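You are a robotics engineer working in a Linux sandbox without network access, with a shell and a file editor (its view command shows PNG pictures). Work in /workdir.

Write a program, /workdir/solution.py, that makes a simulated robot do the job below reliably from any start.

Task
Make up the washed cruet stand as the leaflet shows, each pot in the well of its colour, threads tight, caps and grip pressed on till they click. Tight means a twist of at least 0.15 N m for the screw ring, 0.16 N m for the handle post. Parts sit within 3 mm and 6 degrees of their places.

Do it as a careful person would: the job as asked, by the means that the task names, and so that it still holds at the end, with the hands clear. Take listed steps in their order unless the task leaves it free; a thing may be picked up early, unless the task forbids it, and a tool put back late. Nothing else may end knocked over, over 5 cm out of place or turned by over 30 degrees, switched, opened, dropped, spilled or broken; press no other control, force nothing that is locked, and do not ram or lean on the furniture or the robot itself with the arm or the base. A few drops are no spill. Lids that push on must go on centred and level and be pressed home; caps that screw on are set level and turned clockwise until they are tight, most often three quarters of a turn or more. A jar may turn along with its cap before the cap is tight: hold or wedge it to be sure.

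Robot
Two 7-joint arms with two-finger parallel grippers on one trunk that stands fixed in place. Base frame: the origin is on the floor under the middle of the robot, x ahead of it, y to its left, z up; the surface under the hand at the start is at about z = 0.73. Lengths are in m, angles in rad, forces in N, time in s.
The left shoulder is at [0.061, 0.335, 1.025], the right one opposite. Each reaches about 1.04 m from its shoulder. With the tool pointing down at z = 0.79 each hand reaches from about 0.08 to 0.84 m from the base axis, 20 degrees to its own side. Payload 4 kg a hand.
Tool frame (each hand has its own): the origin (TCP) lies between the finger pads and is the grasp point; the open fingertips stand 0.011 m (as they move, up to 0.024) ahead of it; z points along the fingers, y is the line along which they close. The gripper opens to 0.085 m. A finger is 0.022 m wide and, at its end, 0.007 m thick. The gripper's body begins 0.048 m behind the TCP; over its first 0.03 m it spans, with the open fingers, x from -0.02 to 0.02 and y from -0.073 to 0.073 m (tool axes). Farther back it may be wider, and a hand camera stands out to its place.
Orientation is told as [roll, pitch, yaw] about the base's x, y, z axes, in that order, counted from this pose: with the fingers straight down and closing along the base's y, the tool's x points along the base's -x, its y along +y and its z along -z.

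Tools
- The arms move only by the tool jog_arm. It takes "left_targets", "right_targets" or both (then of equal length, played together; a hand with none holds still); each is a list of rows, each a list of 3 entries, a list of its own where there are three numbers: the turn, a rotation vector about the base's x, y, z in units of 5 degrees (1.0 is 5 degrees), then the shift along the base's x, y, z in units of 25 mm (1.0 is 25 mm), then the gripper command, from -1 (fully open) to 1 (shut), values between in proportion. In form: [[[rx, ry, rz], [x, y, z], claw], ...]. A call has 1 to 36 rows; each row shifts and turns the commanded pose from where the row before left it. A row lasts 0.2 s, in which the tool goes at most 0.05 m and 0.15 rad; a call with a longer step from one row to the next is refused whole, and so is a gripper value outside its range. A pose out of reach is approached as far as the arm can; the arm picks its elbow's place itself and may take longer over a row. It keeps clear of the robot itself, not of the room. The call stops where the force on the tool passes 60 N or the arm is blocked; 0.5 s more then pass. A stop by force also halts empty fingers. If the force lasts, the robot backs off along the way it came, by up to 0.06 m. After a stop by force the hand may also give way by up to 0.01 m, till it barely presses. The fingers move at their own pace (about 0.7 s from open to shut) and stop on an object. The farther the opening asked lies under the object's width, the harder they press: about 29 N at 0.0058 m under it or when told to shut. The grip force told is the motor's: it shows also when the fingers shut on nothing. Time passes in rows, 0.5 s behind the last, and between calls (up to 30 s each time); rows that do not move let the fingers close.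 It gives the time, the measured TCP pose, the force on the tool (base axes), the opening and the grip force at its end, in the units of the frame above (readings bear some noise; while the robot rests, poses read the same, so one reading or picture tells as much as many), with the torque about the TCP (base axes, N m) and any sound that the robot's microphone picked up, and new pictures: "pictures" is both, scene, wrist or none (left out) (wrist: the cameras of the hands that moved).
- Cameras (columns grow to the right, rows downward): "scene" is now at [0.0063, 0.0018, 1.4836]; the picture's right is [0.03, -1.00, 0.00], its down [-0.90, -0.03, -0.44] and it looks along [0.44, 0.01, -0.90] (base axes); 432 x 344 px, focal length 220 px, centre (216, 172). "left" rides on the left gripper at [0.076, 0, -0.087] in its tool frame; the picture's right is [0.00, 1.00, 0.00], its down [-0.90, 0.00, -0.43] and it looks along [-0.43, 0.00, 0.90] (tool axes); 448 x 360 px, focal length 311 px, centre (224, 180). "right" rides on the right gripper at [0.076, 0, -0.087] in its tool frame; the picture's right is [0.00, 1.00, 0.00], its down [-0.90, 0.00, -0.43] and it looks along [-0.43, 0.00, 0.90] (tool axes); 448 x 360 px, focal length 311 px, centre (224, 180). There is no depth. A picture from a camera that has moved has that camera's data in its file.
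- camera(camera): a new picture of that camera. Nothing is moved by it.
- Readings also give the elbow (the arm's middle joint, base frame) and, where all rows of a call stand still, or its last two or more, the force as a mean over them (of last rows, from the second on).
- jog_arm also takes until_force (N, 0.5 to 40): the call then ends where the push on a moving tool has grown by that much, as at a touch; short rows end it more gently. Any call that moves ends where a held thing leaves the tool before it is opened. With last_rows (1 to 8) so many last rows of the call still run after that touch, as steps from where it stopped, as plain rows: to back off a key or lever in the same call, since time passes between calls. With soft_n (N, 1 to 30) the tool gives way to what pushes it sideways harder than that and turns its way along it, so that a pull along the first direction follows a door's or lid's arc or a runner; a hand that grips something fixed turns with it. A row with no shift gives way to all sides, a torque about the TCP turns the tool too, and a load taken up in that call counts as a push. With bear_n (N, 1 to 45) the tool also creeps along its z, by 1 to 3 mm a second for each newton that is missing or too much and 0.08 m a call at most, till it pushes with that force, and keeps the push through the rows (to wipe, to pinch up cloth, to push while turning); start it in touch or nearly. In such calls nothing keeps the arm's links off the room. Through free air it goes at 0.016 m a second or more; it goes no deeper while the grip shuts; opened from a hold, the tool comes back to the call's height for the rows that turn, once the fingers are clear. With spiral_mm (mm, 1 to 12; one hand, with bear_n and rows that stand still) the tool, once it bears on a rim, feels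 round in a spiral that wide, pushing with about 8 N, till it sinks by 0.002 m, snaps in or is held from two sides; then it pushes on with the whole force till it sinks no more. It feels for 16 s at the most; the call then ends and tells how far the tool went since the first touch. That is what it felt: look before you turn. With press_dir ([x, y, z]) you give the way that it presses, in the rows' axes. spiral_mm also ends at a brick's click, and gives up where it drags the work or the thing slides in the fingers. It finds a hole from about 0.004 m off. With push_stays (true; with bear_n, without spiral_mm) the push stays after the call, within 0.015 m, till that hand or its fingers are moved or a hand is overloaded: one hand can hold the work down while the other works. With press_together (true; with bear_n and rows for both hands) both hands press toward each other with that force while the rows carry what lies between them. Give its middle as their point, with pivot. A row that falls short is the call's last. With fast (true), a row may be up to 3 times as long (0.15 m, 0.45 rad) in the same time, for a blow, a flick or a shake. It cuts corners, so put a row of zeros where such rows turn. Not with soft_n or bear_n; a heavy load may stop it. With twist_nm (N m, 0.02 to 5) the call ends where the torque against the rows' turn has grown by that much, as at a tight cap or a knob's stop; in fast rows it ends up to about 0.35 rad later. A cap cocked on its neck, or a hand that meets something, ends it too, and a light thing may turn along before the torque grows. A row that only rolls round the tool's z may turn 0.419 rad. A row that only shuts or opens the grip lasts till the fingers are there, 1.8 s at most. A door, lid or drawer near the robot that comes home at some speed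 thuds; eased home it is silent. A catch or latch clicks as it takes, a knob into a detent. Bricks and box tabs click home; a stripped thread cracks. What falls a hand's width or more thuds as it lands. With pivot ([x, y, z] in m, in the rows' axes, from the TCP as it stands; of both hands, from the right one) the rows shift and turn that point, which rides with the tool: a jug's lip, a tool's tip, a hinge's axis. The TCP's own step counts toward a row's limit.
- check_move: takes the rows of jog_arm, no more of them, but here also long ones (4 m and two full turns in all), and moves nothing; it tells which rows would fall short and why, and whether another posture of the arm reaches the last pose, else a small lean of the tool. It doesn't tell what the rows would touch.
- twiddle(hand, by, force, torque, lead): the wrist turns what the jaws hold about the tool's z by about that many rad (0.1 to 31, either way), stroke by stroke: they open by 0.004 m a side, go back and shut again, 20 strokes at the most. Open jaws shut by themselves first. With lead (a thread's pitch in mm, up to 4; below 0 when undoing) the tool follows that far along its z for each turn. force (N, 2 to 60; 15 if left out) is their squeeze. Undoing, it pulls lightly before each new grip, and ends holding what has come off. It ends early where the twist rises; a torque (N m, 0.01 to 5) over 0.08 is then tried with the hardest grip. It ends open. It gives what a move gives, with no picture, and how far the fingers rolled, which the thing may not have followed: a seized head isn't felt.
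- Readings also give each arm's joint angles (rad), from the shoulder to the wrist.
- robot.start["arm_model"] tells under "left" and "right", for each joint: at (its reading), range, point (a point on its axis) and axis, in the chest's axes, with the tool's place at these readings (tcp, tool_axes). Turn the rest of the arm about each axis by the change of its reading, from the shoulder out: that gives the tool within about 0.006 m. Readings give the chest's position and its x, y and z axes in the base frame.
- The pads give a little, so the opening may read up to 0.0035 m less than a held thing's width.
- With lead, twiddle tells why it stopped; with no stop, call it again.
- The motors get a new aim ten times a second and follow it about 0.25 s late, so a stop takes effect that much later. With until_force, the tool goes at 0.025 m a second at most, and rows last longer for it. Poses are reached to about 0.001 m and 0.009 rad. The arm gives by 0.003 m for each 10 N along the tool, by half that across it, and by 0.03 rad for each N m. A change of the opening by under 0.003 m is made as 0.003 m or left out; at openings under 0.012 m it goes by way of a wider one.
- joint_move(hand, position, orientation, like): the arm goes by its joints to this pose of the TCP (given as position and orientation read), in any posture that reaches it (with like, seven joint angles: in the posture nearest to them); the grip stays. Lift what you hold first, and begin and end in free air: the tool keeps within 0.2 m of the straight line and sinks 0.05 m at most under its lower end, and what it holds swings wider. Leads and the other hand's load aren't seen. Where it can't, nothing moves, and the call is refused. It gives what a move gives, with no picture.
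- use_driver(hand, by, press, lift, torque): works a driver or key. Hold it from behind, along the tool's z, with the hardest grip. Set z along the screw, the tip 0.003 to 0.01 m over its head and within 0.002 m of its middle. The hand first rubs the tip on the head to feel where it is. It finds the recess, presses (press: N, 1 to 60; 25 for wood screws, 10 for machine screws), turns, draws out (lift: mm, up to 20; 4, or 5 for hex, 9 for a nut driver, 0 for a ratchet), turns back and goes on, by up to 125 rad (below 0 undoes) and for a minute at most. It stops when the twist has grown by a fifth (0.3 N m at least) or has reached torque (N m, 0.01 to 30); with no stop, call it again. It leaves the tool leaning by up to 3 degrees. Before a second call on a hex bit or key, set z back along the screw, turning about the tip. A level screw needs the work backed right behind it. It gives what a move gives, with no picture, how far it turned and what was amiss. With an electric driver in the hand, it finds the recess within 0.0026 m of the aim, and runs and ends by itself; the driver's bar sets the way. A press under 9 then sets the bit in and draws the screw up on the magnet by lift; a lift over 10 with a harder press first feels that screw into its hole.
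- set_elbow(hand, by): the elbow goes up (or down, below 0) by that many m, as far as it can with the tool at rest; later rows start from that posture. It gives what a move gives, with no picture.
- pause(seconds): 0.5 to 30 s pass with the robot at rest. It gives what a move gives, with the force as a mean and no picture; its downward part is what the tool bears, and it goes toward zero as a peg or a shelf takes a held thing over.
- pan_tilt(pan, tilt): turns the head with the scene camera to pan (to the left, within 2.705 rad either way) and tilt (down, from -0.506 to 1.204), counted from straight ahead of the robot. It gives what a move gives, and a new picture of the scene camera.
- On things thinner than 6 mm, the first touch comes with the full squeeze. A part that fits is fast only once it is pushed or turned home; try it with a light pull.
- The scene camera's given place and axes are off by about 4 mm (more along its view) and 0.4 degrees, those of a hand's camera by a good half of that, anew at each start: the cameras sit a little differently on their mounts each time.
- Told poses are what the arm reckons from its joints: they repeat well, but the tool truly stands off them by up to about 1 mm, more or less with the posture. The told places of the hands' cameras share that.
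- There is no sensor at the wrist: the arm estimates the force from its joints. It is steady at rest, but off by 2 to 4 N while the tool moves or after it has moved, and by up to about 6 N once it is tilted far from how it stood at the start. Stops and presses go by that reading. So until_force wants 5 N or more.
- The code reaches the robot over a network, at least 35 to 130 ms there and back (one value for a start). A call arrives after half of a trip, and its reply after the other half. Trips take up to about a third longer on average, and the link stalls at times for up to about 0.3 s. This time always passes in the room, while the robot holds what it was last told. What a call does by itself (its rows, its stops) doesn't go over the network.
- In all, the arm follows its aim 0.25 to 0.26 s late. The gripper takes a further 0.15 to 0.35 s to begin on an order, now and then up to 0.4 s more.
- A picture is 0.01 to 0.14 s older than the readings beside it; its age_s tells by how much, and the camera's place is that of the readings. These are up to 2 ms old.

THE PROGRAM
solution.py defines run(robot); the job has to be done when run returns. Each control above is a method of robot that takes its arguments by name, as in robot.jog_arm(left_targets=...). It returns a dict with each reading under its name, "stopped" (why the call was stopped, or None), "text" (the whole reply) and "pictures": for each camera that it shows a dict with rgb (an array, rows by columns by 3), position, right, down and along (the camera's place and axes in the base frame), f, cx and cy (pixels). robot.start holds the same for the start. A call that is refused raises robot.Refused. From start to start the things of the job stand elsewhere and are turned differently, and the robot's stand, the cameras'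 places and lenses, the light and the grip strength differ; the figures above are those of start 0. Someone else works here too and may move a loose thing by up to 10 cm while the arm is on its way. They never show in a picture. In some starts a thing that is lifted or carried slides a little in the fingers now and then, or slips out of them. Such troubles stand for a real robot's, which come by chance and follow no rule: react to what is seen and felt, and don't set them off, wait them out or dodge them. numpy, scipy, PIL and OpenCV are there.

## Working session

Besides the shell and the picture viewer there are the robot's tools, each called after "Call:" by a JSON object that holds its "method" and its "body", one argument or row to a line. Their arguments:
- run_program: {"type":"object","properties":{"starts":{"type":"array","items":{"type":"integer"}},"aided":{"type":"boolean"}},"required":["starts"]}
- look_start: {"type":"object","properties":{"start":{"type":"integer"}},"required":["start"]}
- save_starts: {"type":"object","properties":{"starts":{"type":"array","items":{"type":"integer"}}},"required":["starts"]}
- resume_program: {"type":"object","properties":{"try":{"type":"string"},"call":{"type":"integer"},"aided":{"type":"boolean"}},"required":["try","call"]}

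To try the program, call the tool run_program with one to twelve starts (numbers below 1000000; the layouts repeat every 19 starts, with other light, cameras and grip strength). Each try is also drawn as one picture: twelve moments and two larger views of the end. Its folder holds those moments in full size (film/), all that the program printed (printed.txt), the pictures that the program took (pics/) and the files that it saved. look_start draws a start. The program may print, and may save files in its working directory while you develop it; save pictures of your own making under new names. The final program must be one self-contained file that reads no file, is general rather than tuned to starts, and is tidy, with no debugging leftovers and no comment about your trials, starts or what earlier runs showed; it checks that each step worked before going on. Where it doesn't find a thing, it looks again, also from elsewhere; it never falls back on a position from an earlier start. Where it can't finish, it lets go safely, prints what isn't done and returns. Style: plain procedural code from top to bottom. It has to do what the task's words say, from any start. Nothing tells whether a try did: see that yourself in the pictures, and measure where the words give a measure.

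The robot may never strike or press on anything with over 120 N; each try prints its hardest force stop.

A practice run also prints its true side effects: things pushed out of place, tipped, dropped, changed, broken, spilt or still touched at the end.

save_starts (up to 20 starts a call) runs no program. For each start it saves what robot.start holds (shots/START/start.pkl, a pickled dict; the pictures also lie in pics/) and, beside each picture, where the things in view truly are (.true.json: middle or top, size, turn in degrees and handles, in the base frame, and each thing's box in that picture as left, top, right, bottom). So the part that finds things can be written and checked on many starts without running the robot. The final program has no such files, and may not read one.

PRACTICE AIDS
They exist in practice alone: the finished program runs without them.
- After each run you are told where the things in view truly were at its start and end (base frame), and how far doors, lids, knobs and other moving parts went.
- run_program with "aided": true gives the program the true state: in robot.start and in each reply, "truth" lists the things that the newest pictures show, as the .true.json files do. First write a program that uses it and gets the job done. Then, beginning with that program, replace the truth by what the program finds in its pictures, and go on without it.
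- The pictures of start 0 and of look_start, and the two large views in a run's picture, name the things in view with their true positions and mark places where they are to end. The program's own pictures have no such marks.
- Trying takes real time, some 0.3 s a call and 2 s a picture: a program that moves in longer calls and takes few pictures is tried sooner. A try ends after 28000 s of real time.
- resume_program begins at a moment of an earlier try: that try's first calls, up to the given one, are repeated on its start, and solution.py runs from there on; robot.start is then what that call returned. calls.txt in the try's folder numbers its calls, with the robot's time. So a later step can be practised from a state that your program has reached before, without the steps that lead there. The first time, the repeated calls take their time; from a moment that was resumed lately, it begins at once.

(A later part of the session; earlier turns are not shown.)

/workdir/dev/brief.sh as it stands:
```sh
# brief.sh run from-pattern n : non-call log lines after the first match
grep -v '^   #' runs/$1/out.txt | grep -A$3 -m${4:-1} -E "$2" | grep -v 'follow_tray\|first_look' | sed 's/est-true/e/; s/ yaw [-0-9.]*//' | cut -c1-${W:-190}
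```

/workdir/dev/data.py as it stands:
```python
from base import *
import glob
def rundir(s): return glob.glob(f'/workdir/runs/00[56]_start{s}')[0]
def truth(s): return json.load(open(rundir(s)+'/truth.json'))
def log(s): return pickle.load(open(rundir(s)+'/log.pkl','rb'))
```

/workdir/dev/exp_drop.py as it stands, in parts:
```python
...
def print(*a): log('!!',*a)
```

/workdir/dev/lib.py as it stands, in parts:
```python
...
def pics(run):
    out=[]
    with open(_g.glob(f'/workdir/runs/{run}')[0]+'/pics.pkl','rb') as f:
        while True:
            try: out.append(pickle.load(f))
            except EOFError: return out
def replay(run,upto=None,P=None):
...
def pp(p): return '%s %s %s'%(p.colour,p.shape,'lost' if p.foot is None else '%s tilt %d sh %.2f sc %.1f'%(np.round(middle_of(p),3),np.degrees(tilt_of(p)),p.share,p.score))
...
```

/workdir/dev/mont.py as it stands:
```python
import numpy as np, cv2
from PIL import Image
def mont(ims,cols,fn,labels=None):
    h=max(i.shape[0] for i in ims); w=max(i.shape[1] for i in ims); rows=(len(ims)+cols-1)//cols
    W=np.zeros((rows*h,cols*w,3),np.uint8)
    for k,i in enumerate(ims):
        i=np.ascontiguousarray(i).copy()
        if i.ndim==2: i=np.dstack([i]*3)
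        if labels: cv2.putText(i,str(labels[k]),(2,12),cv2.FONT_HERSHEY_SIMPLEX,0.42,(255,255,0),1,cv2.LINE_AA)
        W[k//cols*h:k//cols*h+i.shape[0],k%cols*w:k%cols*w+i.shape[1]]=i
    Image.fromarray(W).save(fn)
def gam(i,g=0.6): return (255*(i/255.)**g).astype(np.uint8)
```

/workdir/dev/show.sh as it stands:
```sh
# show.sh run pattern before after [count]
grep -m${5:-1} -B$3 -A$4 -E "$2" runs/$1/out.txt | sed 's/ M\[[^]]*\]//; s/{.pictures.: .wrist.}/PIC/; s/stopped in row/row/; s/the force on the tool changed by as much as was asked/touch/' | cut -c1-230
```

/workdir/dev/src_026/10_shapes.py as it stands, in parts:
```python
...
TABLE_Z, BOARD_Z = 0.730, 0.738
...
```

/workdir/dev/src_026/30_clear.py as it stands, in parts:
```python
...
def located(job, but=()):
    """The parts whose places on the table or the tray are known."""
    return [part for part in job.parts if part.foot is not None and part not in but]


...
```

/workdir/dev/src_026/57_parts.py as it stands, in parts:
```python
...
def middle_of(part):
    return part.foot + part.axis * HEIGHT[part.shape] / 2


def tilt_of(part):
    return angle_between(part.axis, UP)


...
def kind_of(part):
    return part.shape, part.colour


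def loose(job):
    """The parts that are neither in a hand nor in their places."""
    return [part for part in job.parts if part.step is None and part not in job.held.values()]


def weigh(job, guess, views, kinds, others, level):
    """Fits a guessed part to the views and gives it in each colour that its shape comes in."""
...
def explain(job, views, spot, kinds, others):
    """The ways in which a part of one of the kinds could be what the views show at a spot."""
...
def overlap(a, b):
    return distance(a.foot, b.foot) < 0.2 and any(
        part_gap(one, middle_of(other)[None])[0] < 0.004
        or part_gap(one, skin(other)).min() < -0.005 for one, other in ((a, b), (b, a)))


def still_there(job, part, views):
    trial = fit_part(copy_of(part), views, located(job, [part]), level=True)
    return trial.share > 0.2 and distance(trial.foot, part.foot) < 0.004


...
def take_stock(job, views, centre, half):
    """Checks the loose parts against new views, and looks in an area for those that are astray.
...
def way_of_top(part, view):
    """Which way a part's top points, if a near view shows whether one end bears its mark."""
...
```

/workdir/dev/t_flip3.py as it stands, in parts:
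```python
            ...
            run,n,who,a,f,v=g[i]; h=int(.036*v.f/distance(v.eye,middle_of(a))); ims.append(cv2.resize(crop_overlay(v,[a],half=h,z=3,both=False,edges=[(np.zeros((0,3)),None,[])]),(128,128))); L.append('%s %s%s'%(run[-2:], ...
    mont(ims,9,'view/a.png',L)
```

```bash
cd /workdir; cat dev/dbg.py | head -120; cat dev/lib.py | head -80
```

```text
# ---- development logging (not part of the final program)
import sys as _sys, pickle as _pickle, time as _time, json as _json, builtins as _bi, traceback as _tb
_LOG=open('out.txt','w',buffering=1); _N=[0]; _TRUTH=[[]]; _JOB=[None]
_TN={'handle post':'post','brown cruet':'cruet','green cruet':'cruet','white shaker':'shaker','blue shaker':'shaker','red chilli pot':'chilli pot','yellow toothpick pot':'toothpick pot','steel liner':'liner','pourer':'pourer','sifter':'sifter','screw ring':'ring','dust cap':'dust cap','wooden grip':'grip','red lid':'lid','yellow cap':'cap'}
def log(*a): _bi.print(*a,file=_LOG)
def print(*a): log('!!',*a); _bi.print(*a)
def _mm(v): return '[%s]'%' '.join('%.1f'%(1000*x) for x in v)
def _true(shape,mid):
    T=[t for t in _TRUTH[0] if _TN.get(t['name'])==shape]
    return min(T,key=lambda t:distance(np.array(t['centre']),mid)) if T else None
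def _err(shape,foot,axis):
    mid=foot+axis*HEIGHT[shape]/2; t=_true(shape,mid)
    return 'tilt %.1f'%np.degrees(angle_between(axis,UP))+('' if t is None else '/%.1f est-true %s yaw %s'%(t['tilt'],_mm(mid-t['centre']),t.get('yaw')))
def _terr(tray):
    T=[t for t in _TRUTH[0] if 'tray' in t['name']]
    return '%s %.2f'%(_mm(tray.foot[:2]),np.degrees(tray.yaw))+(' est-true %s %.2f'%(_mm(tray.foot[:2]-T[0]['centre'][:2]),np.degrees(wrap(tray.yaw-np.radians(T[0]['yaw'])))) if T else '')
_ask=ask
def ask(job,tool,**k):
    _JOB[0]=job
    try: r=_ask(job,tool,**k)
    except job.robot.Refused as e:
        log('   REFUSED',tool,e); raise
    if tool!='check_move': _N[0]+=1
    if r.get('truth') and r.get('pictures'): _TRUTH[0]=r['truth']
    hs=[h for h in HANDS if h+'_targets' in k or k.get('hand')==h]
    known=('time','left_','right_','chest','head','left j','right j','pictures')
    extra=[l.replace("; the commanded pose now lies on the row's line, as far along as the tool got",'') for l in r['text'].split('\n') if l and not l.startswith(known)]
    opts={a:b for a,b in k.items() if not a.endswith('targets') and a not in('hand','position','orientation','like','press_dir') and b!='none'}
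    s=' '.join('%s n%d p%s o%s F%s M%s w%.1f q%s'%(h[0],len(k.get(h+'_targets',[])),r[h+'_position'],r[h+'_orientation'],r[h+'_wrist_force'],r[h+'_moment'],r[h+'_gripper_width']*1000,np.round(r[h+'_joint angles'],1).tolist()) for h in hs).replace(', ',' ')
    who=[f.name for f in _tb.extract_stack()[::-1] if f.name not in('ask','jog','move','_w','travel','press','joint_go','<listcomp>')][0]
    log('   #%d %.0fs %s %s'%(_N[0],job.now['time'],who,tool if tool!='jog_arm' else ''),s,opts or '',extra or '')
    for c,p in (r.get('pictures') or {}).items():
        st=dict(parts=[{a:b for a,b in vars(x).items() if a!='views'}|{'step':x.step and vars(x.step),'held':[h for h in HANDS if job.held[h] is x]} for x in job.parts],mounts=job.mounts,**{a:vars(getattr(job,a)) for a in('tray','board','leaflet') if hasattr(job,a)})
        with open('pics.pkl','ab') as f: _pickle.dump(dict(n=_N[0],cam=c,who=who,pic=p,truth=r.get('truth'),state=st,r={a:b for a,b in job.now.items() if a not in('pictures','truth','text')}),f)
    return r
def _after(name,say):
    f=globals()[name]
    def _w(*a,**k):
        t0=_time.process_time(); r=f(*a,**k)
        try: s=say(r,*a,**k)
        except Exception as e: s='LOGFAIL %r'%e
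        if s: log(' %s:'%name,s,'(%.1fs)'%(_time.process_time()-t0) if _time.process_time()-t0>3 else '')
        return r
    globals()[name]=_w
def _pp(p): return '%s %s %s'%(p.colour,p.shape,'lost' if p.foot is None else '%s sh %.2f sc %.1f %s'%(_mm(p.foot),getattr(p,'share',0),p.score,_err(p.shape,p.foot,p.axis)))
_SH={}
_fs=fit_slab
def fit_slab(*a,**k):
    r=_fs(*a,**k); _SH['slab']=_SH.get('slab',[])+[round(float(r),2)]; return r
_al=align
def align(*a,**k):
    r=_al(*a,**k); _SH['al']=(_SH.get('al',[])+[round(float(r[1]),2)])[-10:]; return r
def _held(job,hand):
    x=job.held[hand]; p,R=pose(job,hand)
    return '%s grip %s ax %.1f %s'%(x.shape,_mm(x.grip_foot),np.degrees(np.arctan2(-x.grip_axis[0],-x.grip_axis[2])),_err(x.shape,p+R@x.grip_foot,R@x.grip_axis))
_after('first_look',lambda r,job:'tray '+_terr(job.tray)+' shares %s\n   '%_SH.pop('slab')+'\n   '.join(_pp(p) for p in job.parts))
_after('settle',lambda r,job,part:_pp(part))
_after('fit_in_hand',lambda r,job,hand,view:'%s %s %s'%(r,_SH['al'][1::2],_held(job,hand)))
_after('follow_tray',lambda r,job,views:'%s %s %s'%(r,_SH.pop('slab'),_terr(job.tray)))
_after('choose_hold',lambda r,job,part,step:'%s %s cost %.1f polar %s tool %.0f'%(_pp(part),r.hand,r.cost,r.polar,np.degrees(np.arccos(min(1,-r.R[2,2])))))
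_after('insert',lambda r,job,hand,step:'foot over seat %s'%_mm(held_foot(job,hand)-on_tray(job.tray,step.spot,step.height)))
_after('touch_top',lambda r,job,hand,part:'%s %.1f'%(part.shape,1000*r))
_after('shows_seated',lambda r,job,part,views,rise:'%s %s %s'%(r,_SH['al'][-1],_err(part.shape,part.foot,part.axis)))
_ts=take_stock
def take_stock(job,views,centre,half):
    old={p:p.foot for p in job.parts}; t0=_time.process_time(); r=_ts(job,views,centre,half)
    ch=[p for p in job.parts if old[p] is not None and p.foot is not None and distance(old[p],p.foot)>1e-9 or (old[p] is None)!=(p.foot is None)]
    if (r or ch) and len(ch)<10: log(' take_stock: gone',[p.shape for p in r],'changed',['%s by %s'%(_pp(p),old[p] is not None and _mm(p.foot-old[p])) for p in ch],'%.1fs'%(_time.process_time()-t0))
    return r
_ms=make_step
def make_step(job,step):
    log('STEP',step.colour,step.shape,step.spot); return _ms(job,step)
# loads the final-style sources as one namespace for offline work
import glob as _g, sys as _s
_s.path.insert(0,'/workdir/dev')
exec(compile(''.join(open(f).read() for f in sorted(_g.glob('/workdir/dev/src/*.py'))),'solution','exec'))
import data, pickle, json, time
SimpleNamespace=Thing
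from mont import mont, gam
TNAMES={'handle post':'post','brown cruet':'cruet','green cruet':'cruet','white shaker':'shaker','blue shaker':'shaker','red chilli pot':'chilli pot','yellow toothpick pot':'toothpick pot','steel liner':'liner','pourer':'pourer','sifter':'sifter','screw ring':'ring','dust cap':'dust cap','wooden grip':'grip','red lid':'lid','yellow cap':'cap'}
COL={'handle post':'steel','brown cruet':'brown','green cruet':'green','white shaker':'white','blue shaker':'blue','red chilli pot':'red','yellow toothpick pot':'yellow','steel liner':'steel','pourer':'steel','sifter':'steel','screw ring':'black','dust cap':'red','wooden grip':'brown','red lid':'red','yellow cap':'yellow'}
def truejob(s):
    T=data.truth(s); st=pickle.load(open(f'/workdir/shots/{s}/start.pkl','rb'))
    job=SimpleNamespace(now=st,parts=[],held={h:None for h in HANDS},aim={})
    job.arms={h:read_arm(st['arm_model'][h],np.array(st['chest position'])) for h in HANDS}
    for t in T:
        c=np.array(t['centre'])
        if t['name'] in TNAMES: pass
        elif 'tray' in t['name']: job.tray=SimpleNamespace(foot=np.array([c[0],c[1],BOARD_Z]),yaw=np.radians(t['yaw']))
        elif 'board' in t['name']: job.board=SimpleNamespace(foot=np.array([c[0],c[1],TABLE_Z]),yaw=0.)
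        else:
            ly=np.radians(t['yaw']+90); job.leaflet=SimpleNamespace(foot=np.array([c[0],c[1],TABLE_Z])+turn_z(ly)@[-.0965,0,0],yaw=ly)
    return job
def crop_overlay(view,parts,edges=None,half=55,z=4,centre=None,both=True):
    c=project(view,middle_of(parts[0])[None])[0] if centre is None else centre; x0,y0=np.round(c-half).astype(int)
    M=np.float32([[z,0,-x0*z+(z-1)/2],[0,z,-y0*z+(z-1)/2]])
    im=gam(cv2.warpAffine(view.rgb,M,(2*half*z,2*half*z),flags=cv2.INTER_CUBIC),.7); ov=im.copy()
    for e in edges or [round_edges(p,view) for p in parts]:
        for q,w in zip(project(view,e[0]),e[2]):
            cv2.circle(ov,tuple(np.round(M@[*q,1]).astype(int)),1,(0,255,255) if w>.65 else (255,0,255),-1)
    return np.hstack([im,ov]) if both else ov
_mv=make_view
def make_view(pic,*a):
    v=_mv(pic,*a); v.rgb=pic['rgb']; return v
def pics(run):
    out=[]
    with open(_g.glob(f'/workdir/runs/{run}')[0]+'/pics.pkl','rb') as f:
        while True:
            try: out.append(pickle.load(f))
            except EOFError: return out
def replay(run,upto=None,P=None):
    "job as the program had it at the picture with index upto (state before that picture), and all views so far"
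    P=P or pics(run); k=upto if upto is not None else 15
    st=P[min(k,len(P)-1)]['state']; lay=int(run.split('start')[1])%19
    job=truejob(lay); job.now=P[min(k,len(P)-1)]['r']; job.mounts=st['mounts']
    for a in('tray','board','leaflet'): setattr(job,a,Thing(**st[a]))
    for d in st['parts']:
        p=Thing(**d); p.views=[]; p.step=d['step'] and Thing(**d['step']); job.parts.append(p)
        for h in d['held']: job.held[h]=p
    def view(i):
        e=P[i]; v=make_view(e['pic'],e['cam'],e['r'][e['cam']+'_gripper_width']); remount(v,job.mounts[e['cam']]); return v
    return job,P,view
def fresh(job): job.parts=[Thing(shape=a,colour=b,step=None,foot=None,axis=UP,views=[],score=0.,last_seen=None,top_way=np.zeros(3)) for a,b,_,_ in STEPS]
def pp(p): return '%s %s %s'%(p.colour,p.shape,'lost' if p.foot is None else '%s tilt %d sh %.2f sc %.1f'%(np.round(middle_of(p),3),np.degrees(tilt_of(p)),p.share,p.score))
def survey_of(run):
    P=pics(run); k=min(i for i,e in enumerate(P) if e['who']=='pick_up' or e['state']['mounts']['left'].any()); job,_,view=replay(run,k,P)
    return job,[view(i) for i in range(1,k) if P[i]['cam']!='scene' and P[i+1]['n']-P[i]['n']!=3]
```

```bash
cd /workdir; grep -n "the shaker is not where" runs/031_start135/out.txt | head; bash dev/show.sh 031_start135 'the shaker is not where' 28 14
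```

```text
226:!! trouble: the shaker is not where it was taken to be
940:!! trouble: the shaker is not where it was taken to be
   #128 406s view_of  r n18 p[0.5439 -0.224 0.9477] o[-0.002 -0.007 -1.897] F[0.5 0.6 1.2] w84.8 q[0.1 0.5 -0.1 1.5 0.1 1.1 1.0] PIC 
 take_stock: gone [] changed ['blue shaker [529.1 -365.2 757.4] sh 0.42 sc 0.9 tilt 89.9/90.0 est-true [0.6 -1.4 -0.6] yaw -29.0 by False', 'white shaker [488.0 -466.5 753.1] sh 0.47 sc 1.3 tilt 88.7/90.0 est-true [-1.9 -8.2 -4.1]
   #129 415s view_of  r n6 p[0.5393 -0.3567 0.9486] o[-0.003 0.002 -2.166] F[0.5 1.2 0.8] w84.8 q[-0.1 0.5 -0.1 1.5 0.0 1.1 1.0] PIC 
   #130 419s view_of  r n18 p[0.5297 -0.4366 0.9482] o[-0.004 -0.004 1.915] F[-0.8 1.2 2.0] w84.8 q[0.1 0.5 0.5 1.5 -0.3 1.1 -0.8] PIC 
 take_stock: gone [] changed ['white shaker [490.0 -460.0 758.1] sh 0.60 sc 3.0 tilt 90.1/90.0 est-true [0.0 -1.7 0.1] yaw -33.0 by [1.9 6.5 5.0]'] 3.7s
 settle: blue shaker [528.8 -364.7 757.7] sh 0.46 sc 1.4 tilt 90.2/90.0 est-true [0.2 -0.8 -0.4] yaw -29.0 
 choose_hold: blue shaker [528.8 -364.7 757.7] sh 0.46 sc 1.4 tilt 90.2/90.0 est-true [0.2 -0.8 -0.4] yaw -29.0 right cost 4.3 polar 0.0 tool 40 
   #131 426s pick_up  r n2 p[0.5294 -0.4363 0.9887] o[-0.004 -0.002 1.917] F[-0.5 -0.2 0.6] w46.0 q[0.1 0.5 0.5 1.5 -0.2 1.3 -0.8]  
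   #132 429s pick_up joint_move r n0 p[0.4926 -0.4321 0.9902] o[-0.003 -0.701 1.082] F[0.3 1.5 0.8] w46.0 q[-0.7 0.4 0.0 1.7 -0.7 1.2 -1.0]  
   #133 430s pick_up  r n1 p[0.493 -0.4322 0.9502] o[-0.003 -0.704 1.084] F[-0.7 0.2 1.3] w46.0 q[-0.7 0.5 0.0 1.8 -0.8 1.2 -0.9]  
   #134 431s come_down  r n4 p[0.4925 -0.4326 0.8225] o[0.0 -0.703 1.077] F[-1.8 0.9 2.2] w46.0 q[-0.7 0.7 -0.0 1.9 -0.9 0.9 -0.6] PIC 
 take_stock: gone ['sifter'] changed [] 2.3s
 settle: blue shaker [528.8 -364.3 758.6] sh 0.48 sc 1.6 tilt 90.0/90.0 est-true [0.1 -0.4 0.6] yaw -29.0 
   #135 437s pick_up  r n11 p[0.492 -0.432 0.7687] o[-0.002 -0.703 1.077] F[-0.6 0.9 2.6] w46.0 q[-0.7 0.9 -0.1 1.9 -1.0 0.8 -0.5] {'until_force': 8} 
   #136 439s pick_up  r n1 p[0.4923 -0.4317 0.7693] o[-0.005 -0.698 1.079] F[-0.7 -0.6 2.9] w31.2 q[-0.7 0.9 -0.1 1.9 -1.0 0.8 -0.5]  
   #137 442s put_down  r n6 p[0.4923 -0.432 0.9958] o[-0.004 -0.693 1.079] F[-0.8 0.9 1.2] w31.2 q[-0.6 0.4 0.1 1.7 -0.7 1.3 -1.0]  
   #138 450s put_down joint_move r n0 p[0.3698 0.1805 1.0424] o[0.003 0.871 -2.091] F[-3.3 3.3 1.4] w31.2 q[1.0 0.3 -0.1 2.0 -0.2 0.1 0.2]  
   #139 451s put_down  r n2 p[0.3694 0.1803 1.0019] o[0.002 0.871 -2.091] F[-1.8 1.6 1.8] w31.2 q[0.9 0.3 -0.1 2.0 -0.2 -0.1 0.2] PIC 
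 fit_in_hand: True [0.42, 0.5, 0.48, 0.32, 0.37] shaker grip [-52.2 0.9 57.3] ax -50.2 tilt 0.3/7.0 est-true [0.4 1.8 1.0] yaw -152.0 
   #140 453s come_down  r n3 p[0.3683 0.181 0.8749] o[-0.005 0.88 -2.098] F[-1.1 3.4 -0.6] w31.2 q[0.8 0.6 -0.2 2.1 -0.1 -0.5 0.2]  
   #141 454s come_down  r n2 p[0.3687 0.1806 0.8267] o[-0.005 0.878 -2.098] F[-1.3 1.4 -1.5] w31.2 q[0.9 0.8 -0.2 2.2 -0.1 -0.7 0.2]  
   #142 456s put_down  r n8 p[0.3691 0.1815 0.8178] o[-0.005 0.878 -2.098] F[-0.4 2.8 2.3] w31.2 q[0.9 0.8 -0.2 2.2 -0.1 -0.7 0.2] {'until_force': 5} ['row 7 (right hand): touch']
   #143 457s let_go  r n2 p[0.3691 0.1815 0.8178] o[-0.005 0.878 -2.098] F[-0.3 2.7 2.3] w42.4 q[0.9 0.8 -0.2 2.2 -0.1 -0.7 0.2]  
   #144 458s let_go  r n3 p[0.369 0.1816 0.878] o[0.002 0.874 -2.091] F[-1.5 2.5 -0.5] w42.4 q[0.9 0.6 -0.2 2.1 -0.1 -0.5 0.2] PIC 
 choose_hold: blue shaker [374.8 189.9 738.0] sh 0.48 sc 0.0 tilt 0.0/0.0 est-true [1.8 5.9 0.0] yaw -151.0 right cost 0.1 polar None tool 0 
   #145 461s pick_up  r n3 p[0.3691 0.1811 0.9862] o[0.004 0.874 -2.091] F[-1.8 0.0 3.5] w54.4 q[0.9 0.4 -0.2 2.0 -0.2 -0.1 0.2]  
   #146 467s pick_up joint_move r n0 p[0.3749 0.1898 0.9882] o[0.002 0.002 -2.091] F[-1.8 1.3 0.4] w54.4 q[1.0 0.8 0.0 0.9 -0.0 1.5 0.0]  
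   #147 468s pick_up  r n2 p[0.3748 0.1891 0.9483] o[0.002 0.002 -2.091] F[-0.7 1.9 -0.3] w54.4 q[1.0 0.8 0.0 1.0 -0.0 1.4 0.0] PIC 
!! trouble: the shaker is not where it was taken to be
   #148 470s view_of  r n2 p[0.3747 0.1894 0.949] o[0.002 0.002 -2.091] F[-0.8 2.0 -0.3] w85.2 q[1.0 0.8 0.0 1.0 -0.0 1.4 0.0]  
   #149 473s view_of  r n10 p[0.3507 0.2278 0.9477] o[-0.002 0.0 -1.01] F[0.4 0.7 0.5] w85.2 q[1.0 0.9 -0.2 0.8 0.2 1.4 1.0] PIC 
   #150 477s view_of  r n18 p[0.4193 0.1865 0.9472] o[-0.003 0.0 3.075] F[-0.7 0.8 0.6] w85.2 q[1.0 0.9 0.2 0.9 -0.2 1.4 -0.9] PIC 
   #151 486s park  r n20 p[0.3304 -0.6202 1.0299] o[0.0 0.0 1.381] F[-0.4 1.0 0.9] w85.2 q[-0.1 0.3 1.0 1.7 -0.3 1.3 -0.6]  
   #152 488s park  r n2 p[0.3303 -0.6207 1.0694] o[0.0 0.0 1.381] F[-3.3 0.0 1.8] w85.2 q[-0.1 0.3 1.0 1.6 -0.3 1.4 -0.6]  
   #153 491s park joint_move r n0 p[0.3299 -0.6204 1.07] o[0.003 -0.002 1.38] F[1.0 1.3 0.0] w85.2 q[-0.8 0.2 0.0 1.5 -0.0 1.4 -0.9]  
   #154 492s park  r n1 p[0.3302 -0.6196 1.0303] o[0.002 -0.002 1.38] F[0.5 -0.5 0.1] w85.2 q[-0.8 0.2 0.0 1.6 -0.0 1.3 -0.9]  
   #155 493s view_of  l n2 p[0.3299 0.6206 1.0285] o[0.002 -0.004 -0.834] F[-1.8 -0.5 0.4] w85.2 q[-0.5 0.2 0.5 1.7 -0.1 1.3 -1.4]  
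   #156 496s view_of  l n11 p[0.4343 0.5689 0.9795] o[0.0 -0.003 -2.102] F[-1.1 0.6 -0.8] w85.2 q[-0.5 0.4 0.2 1.6 -0.1 1.2 -0.4] PIC 
   #157 499s view_of  l n10 p[0.5859 0.2663 0.9795] o[0.0 -0.002 -1.71] F[-0.2 -0.6 0.0] w85.2 q[0.2 0.6 0.2 1.3 -0.1 1.3 -1.5] PIC 
   #158 501s view_of  l n8 p[0.4731 0.0669 0.9804] o[-0.002 0.0 -1.536] F[-1.5 0.1 -1.1] w85.2 q[0.7 0.5 0.2 1.4 -0.1 1.2 -2.1] PIC 
   #159 504s view_of  l n13 p[0.3994 0.0125 0.98] o[0.0 -0.002 -3.091] F[-0.9 -0.5 -2.2] w85.2 q[0.6 0.4 -0.2 1.5 0.1 1.2 -0.9] PIC 
   #160 508s view_of  l n15 p[0.4386 -0.0465 0.9799] o[0.005 -0.004 1.423] F[-1.5 -0.1 -1.0] w85.2 q[0.5 0.7 -0.6 1.2 0.4 1.4 0.7] PIC 
   #161 509s view_of  l n5 p[0.3957 0.0424 0.9797] o[-0.003 -0.002 1.461] F[-0.6 -1.2 -0.1] w85.2 q[0.2 0.5 -0.7 1.6 0.3 1.2 0.7] PIC 
```

```bash
cd /workdir; rm -f view/*.png; cat > dev/t135.py <<'E'
from lib import *
P=pics('031_start135')
idx={e['n']:i for i,e in enumerate(P)}
job,_,view=replay('031_start135',idx[147],P)
v=view(idx[147]); v0=view(idx[144])
part=[p for p in job.parts if kind_of(p)==('shaker','blue')][0]
print(pp(part),part.top_way,part.last_seen)
part.views=[v0]
print('still',still_there(job,part,[v]))
g=take_stock(job,[v],middle_of(part),(.15,.15)); print([pp(x) for x in g],pp(part),len(part.views))
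others, kinds = located(job, [part]), sorted({kind_of(other) for other in loose(job)})
spot = np.array([*middle_of(part)[:2], BOARD_Z + 0.012])
refitted = weigh(job, part, part.views, kinds, others, tilt_of(part) < 0.01)
for o in refitted: print('refit',pp(o))
for o in sorted(explain(job, part.views, spot, kinds, others),key=lambda o:-o.score)[:8]: print(pp(o),overlap(o,part))
print('way',way_of_top(refitted[0], part.views[0]))
ims=[np.hstack([cv2.resize(gam(view(idx[n]).rgb,.7),None,fx=1.3,fy=1.3) for n in ns]) for ns in ((144,147),(149,150))]
cv2.imwrite('view/a.png',np.vstack(ims)[...,::-1])
for t in P[idx[147]]['truth'] or []:
    if 'shaker' in t['name']: print(t['name'],t['centre'],t['tilt'])
E
python3 dev/t135.py
```

```text
blue shaker [0.375 0.19  0.771] tilt 0 sh 0.48 sc 0.0 [0. 0. 1.] [ 0.52877804 -0.36433374  0.75855682]
still True
[] blue shaker [0.375 0.19  0.771] tilt 0 sh 0.48 sc 0.0 2
refit blue shaker [0.375 0.189 0.771] tilt 0 sh 0.25 sc -1.1
refit white shaker [0.375 0.189 0.771] tilt 0 sh 0.25 sc -0.3
white shaker [0.374 0.183 0.77 ] tilt 0 sh 0.46 sc 2.1 True
white shaker [0.374 0.183 0.77 ] tilt 0 sh 0.45 sc 2.1 True
blue shaker [0.374 0.183 0.77 ] tilt 0 sh 0.45 sc 1.5 True
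blue shaker [0.374 0.183 0.77 ] tilt 0 sh 0.46 sc 1.4 True
yellow toothpick pot [0.375 0.185 0.768] tilt 0 sh 0.46 sc 1.1 True
yellow toothpick pot [0.375 0.185 0.768] tilt 0 sh 0.45 sc 1.1 True
steel sifter [0.378 0.188 0.746] tilt 0 sh 0.39 sc 0.9 True
red dust cap [0.375 0.181 0.757] tilt 0 sh 0.37 sc -0.0 True
way None
white shaker [0.472, -0.486, 0.758] 90
blue shaker [0.373, 0.184, 0.771] 0
```

View /workdir/view/a.png

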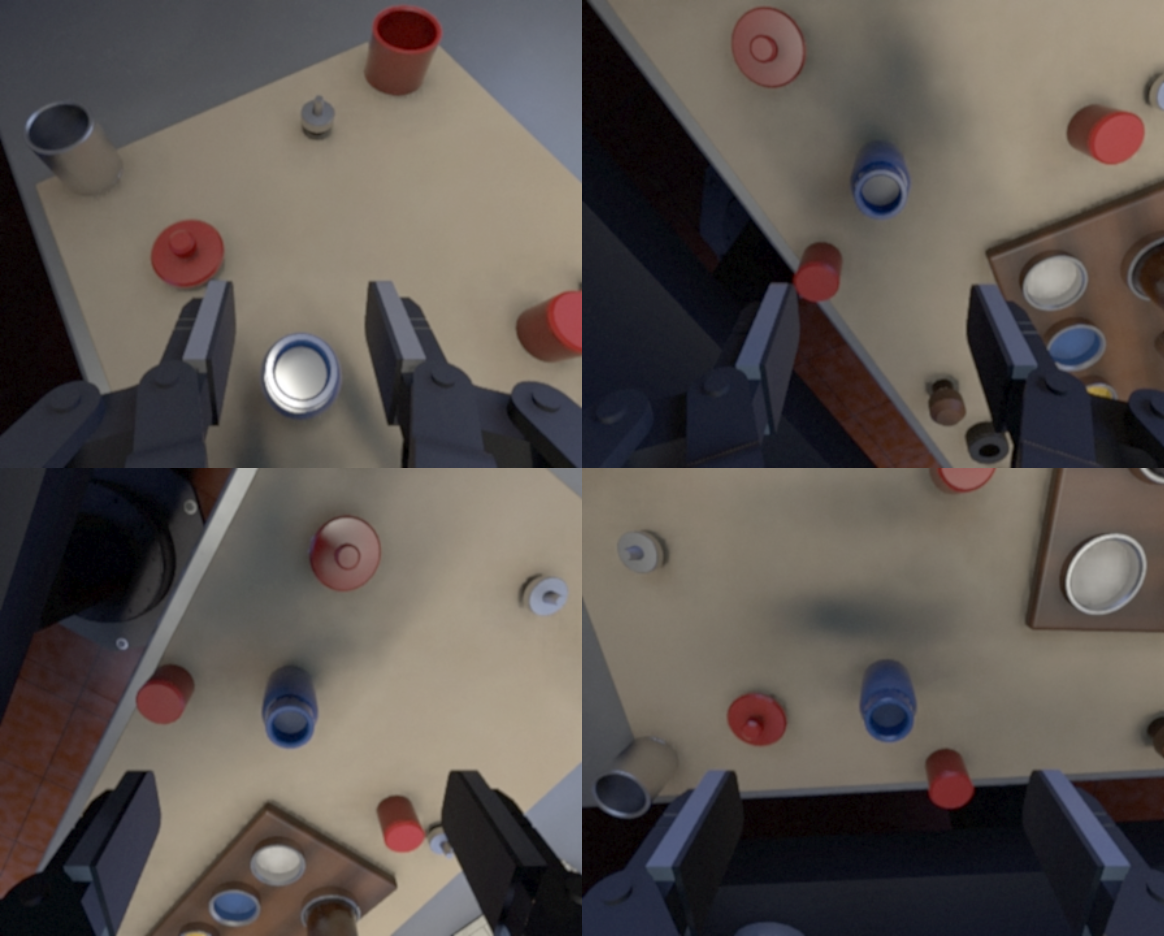

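```bash
cd /workdir; grep -c "is not where it was taken" runs/0{19,2?,3?}_*/out.txt | grep -v ':0'; echo; for r in $(grep -l "is not where it was taken" runs/0{26,27,31}_*/out.txt); do echo == $r; grep -v '^   #' $r | grep -v follow_tray | grep -B2 -A3 "is not where it was taken" | sed 's/est-true/e/; s/ yaw [-0-9.]*//' | cut -c1-170 | head -24; done
```

```text
runs/020_start42/out.txt:1
runs/021_start57/out.txt:2
runs/024_start85/out.txt:2
runs/025_start105/out.txt:1
runs/025_start108/out.txt:1
runs/025_start95/out.txt:2
runs/027_start131/out.txt:1
runs/031_start135/out.txt:2

== runs/027_start131/out.txt
 choose_hold: yellow cap [565.6 -2.9 756.2] sh 0.50 sc 1.5 tilt 87.4/87.0 e [-0.9 -0.1 0.5] left cost 7.9 polar 0.7 tool 13 
 settle: yellow cap [565.1 -2.5 756.4] sh 0.49 sc 1.4 tilt 85.2/87.0 e [-1.4 0.3 1.1] 
!! trouble: the cap is not where it was taken to be
 take_stock: gone [] changed ['yellow cap [568.3 -2.1 755.3] sh 0.45 sc 1.4 tilt 94.9/87.0 e [1.9 0.8 -1.4] by False'] 0.5s
 settle: yellow cap [568.3 -2.2 755.1] sh 0.45 sc 1.4 tilt 95.0/87.0 e [1.8 0.7 -1.6] 
 choose_hold: yellow cap [568.3 -2.2 755.1] sh 0.45 sc 1.4 tilt 95.0/87.0 e [1.8 0.7 -1.6] left cost 11.3 polar 0.7 tool 5 
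== runs/031_start135/out.txt
 fit_in_hand: True [0.42, 0.5, 0.48, 0.32, 0.37] shaker grip [-52.2 0.9 57.3] ax -50.2 tilt 0.3/7.0 e [0.4 1.8 1.0] 
 choose_hold: blue shaker [374.8 189.9 738.0] sh 0.48 sc 0.0 tilt 0.0/0.0 e [1.8 5.9 0.0] right cost 0.1 polar None tool 0 
!! trouble: the shaker is not where it was taken to be
 take_stock: gone [] changed ['blue shaker [848.2 -258.2 753.3] sh 0.86 sc 1.8 tilt 97.0/90.0 e [344.2 234.6 -8.7] by False'] 2.3s
 take_stock: gone ['shaker'] changed [] 10.5s
!! trouble: the shaker has been moved
--
STEP white shaker white
 choose_hold: white shaker [373.8 183.0 737.5] sh 0.46 sc 2.1 tilt 0.0/0.0 e [0.8 -1.0 -0.5] right cost 0.4 polar None tool 0 
!! trouble: the shaker is not where it was taken to be
 take_stock: gone [] changed ['white shaker [489.6 -460.0 758.4] sh 0.49 sc 1.9 tilt 89.3/90.0 e [-0.1 -1.9 0.8] by False'] 11.8s
 settle: white shaker [489.6 -459.6 757.9] sh 0.49 sc 2.1 tilt 89.7/90.0 e [-0.2 -1.3 0.1] 
 choose_hold: white shaker [489.6 -459.6 757.9] sh 0.49 sc 2.1 tilt 89.7/90.0 e [-0.2 -1.3 0.1] right cost 2.4 polar 0.0 tool 40 
```

```bash
cd /workdir; cat dev/exp_drop.py; W=170 bash dev/brief.sh 031_start135 'STEP brown grip' 40
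```

```text
# stress test: lets parts fall on purpose to exercise the recovery
import os as _os
_rng=np.random.default_rng(int(_os.getcwd().split('start')[-1]) if 'start' in _os.getcwd() else 0); _done=set(); _OUT=[]
_lu=line_up
def line_up(job,hand,step):
    if id(step) not in _done:
        _done.add(id(step))
        if _rng.random()<(.6 if step.shape in END_MARKS else .3):
            way=way_up(job,hand); seat=on_tray(job.tray,step.spot); goal=np.r_[seat[:2],way[-1][0][2]]
            way+=straight(way[-1],goal); k=int(min(_rng.choice([2,3,3,4,4,5,6,8]),len(way)-1))
            f0=held_foot(job,hand)
            jog(job,hand,way[:k]+[job.held[hand].width+.012]+way[k:k+2]); jog(job,hand,[0.0])
            log('DROP',step.colour,step.shape,'row',k,'from',_mm(f0),'at',_mm(way[k-1][0])); step.dropped=True
            raise Trouble('test drop')
    return _lu(job,hand,step)
_ms3=make_step; _bad=set()
def make_step(job,step):
    if step.spot in _bad: return True
    t0,n0=job.now['time'],_N[0]
    try: ok=_ms3(job,step)
    except Exception: log(_tb.format_exc()); ok=False; _OUT.append('CRASH')
    log('RESULT',step.colour,step.shape,'dropped' if hasattr(step,'dropped') else '-',ok,'%ds'%(job.now['time']-t0),'#%d'%n0)
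    if not ok:
        _bad.add(step.spot); give_up(job,step); _bi.print('FAILED',step.colour,step.shape,'#%d'%n0)
        for h in HANDS: park(job,h)
        ask(job,'pan_tilt',pan=0.0,tilt=1.0)
    return True
def print(*a): log('!!',*a)
STEP brown grip stud
 choose_hold: brown grip [317.4 -40.4 738.1] sh 0.59 sc 3.4 tilt 0.0 right cost 0.1 polar None tool 0 
 take_stock: gone [] changed ['black ring [328.2 -123.9 738.2] sh 0.78 sc 5.5 tilt 0.0/0.0 e [1.2 -0.9 -0.2] by False'] 0.8s
 settle: brown grip [318.6 -40.8 739.2] sh 0.54 sc 2.5 tilt 0.0 
 settle: brown grip [318.9 -40.5 739.4] sh 0.54 sc 2.6 tilt 0.0 
DROP brown grip row 8 from [319.3 -41.0 739.4] at [439.2 -60.1 963.7]
!! trouble: test drop
 take_stock: gone ['sifter'] changed [] 10.8s
RESULT brown grip dropped False 312s #1267
STEP red lid red
 choose_hold: red lid [349.7 289.2 737.8] sh 0.55 sc 3.5 tilt 0.0/0.0 e [-1.3 0.2 -0.2] right cost 0.4 polar None tool 0 
 settle: red lid [350.9 288.2 739.3] sh 0.45 sc 2.1 tilt 0.0/0.0 e [-0.1 -0.8 1.3] 
 settle: red lid [351.8 288.0 738.6] sh 0.41 sc 1.7 tilt 0.0/0.0 e [0.8 -1.0 0.6] 
 fit_in_hand: True [0.53, 0.41, 0.44, 0.39, 0.37] lid grip [-0.3 0.5 40.1] ax 0.1 tilt 0.2/0.0 e [-0.2 -2.0 -0.5] 
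 fit_in_hand: True [0.45, 0.31, 0.37, 0.29, 0.22] lid grip [-0.0 0.9 40.1] ax 0.1 tilt 0.1/0.0 e [0.2 -1.6 -0.0] 
 take_stock: gone [] changed ['steel sifter [311.3 -232.7 754.8] sh 0.57 sc 1.1 tilt 90.3 by False'] 0.8s
 insert: foot over seat [0.3 -0.2 -0.1] 
 shows_seated: True 0.56 tilt 0.0/0.0 e [0.2 -2.0 -0.0] 
RESULT red lid - True 33s #1382
STEP yellow cap yellow
 choose_hold: yellow cap [311.7 -197.5 737.8] sh 0.56 sc 2.9 tilt 0.0/0.0 e [-0.3 -1.5 0.3] left cost 0.4 polar None tool 0 
 take_stock: gone ['sifter'] changed [] 0.4s
 settle: yellow cap [311.8 -196.5 737.5] sh 0.55 sc 2.8 tilt 0.0/0.0 e [-0.2 -0.5 0.0] 
 take_stock: gone ['sifter'] changed [] 0.9s
 settle: yellow cap [312.0 -196.3 738.0] sh 0.55 sc 2.9 tilt 0.0/0.0 e [0.0 -0.3 0.5] 
DROP yellow cap row 3 from [311.9 -196.4 738.0] at [312.0 -196.4 876.9]
!! trouble: test drop
 take_stock: gone ['sifter'] changed ['yellow cap [309.5 -192.9 737.4] sh 0.58 sc 3.4 tilt 0.0/0.0 e [-0.5 0.1 -0.1] by False'] 0.6s
 choose_hold: yellow cap [309.5 -192.9 737.4] sh 0.58 sc 3.4 tilt 0.0/0.0 e [-0.5 0.1 -0.1] left cost 0.0 polar None tool 0 
 take_stock: gone ['pourer', 'sifter'] changed [] 0.7s
 settle: yellow cap [309.4 -192.9 737.3] sh 0.55 sc 2.9 tilt 0.0/0.0 e [-0.6 0.1 -0.2] 
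 take_stock: gone ['sifter'] changed [] 1.0s
 settle: yellow cap [309.6 -192.9 737.3] sh 0.52 sc 2.7 tilt 0.0/0.0 e [-0.4 0.1 -0.2] 
 fit_in_hand: True [0.47, 0.4, 0.4, 0.38, 0.31] cap grip [-0.6 0.4 26.5] ax -0.4 tilt 0.6/1.0 e [-0.2 0.9 -1.3] 
```

```bash
cd /workdir; ls runs/031_start135 runs/031_start135/film | head -40; cat > dev/t135b.py <<'E'
from lib import *
P=pics('031_start135')
seen=set()
for e in P:
    if e['n']>1267:
        for t in e['truth'] or []:
            if 'grip' in t['name']:
                k=tuple(t['centre'])
                if k not in seen: seen.add(k); print(e['n'],e['who'],t['name'],t['centre'],t['tilt'])
print(P[-1]['state']['tray'],P[-1]['state']['board'],P[-1]['state']['leaflet'])
E
python3 dev/t135b.py
```

```text
runs/031_start135:
calls.txt
film
film.png
out.txt
pics
pics.pkl
printed.txt
solution.py

runs/031_start135/film:
00_0s.png
01_94s.png
02_228s.png
03_365s.png
04_730s.png
05_1115s.png
06_1531s.png
07_2115s.png
08_2825s.png
09_3301s.png
10_3797s.png
11_4308s.png
1382 make_step wooden grip [0.439, -0.062, 0.786] 2
{'foot': array([ 0.47925376, -0.06888319,  0.738     ]), 'yaw': np.float64(4.624617143131616)} {'foot': array([ 0.44975393, -0.0600709 ,  0.73      ]), 'yaw': np.float64(0.0012988230121301944)} {'foot': array([ 0.68503255, -0.04165718,  0.73      ]), 'yaw': np.float64(-0.1023083070520252)}
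```

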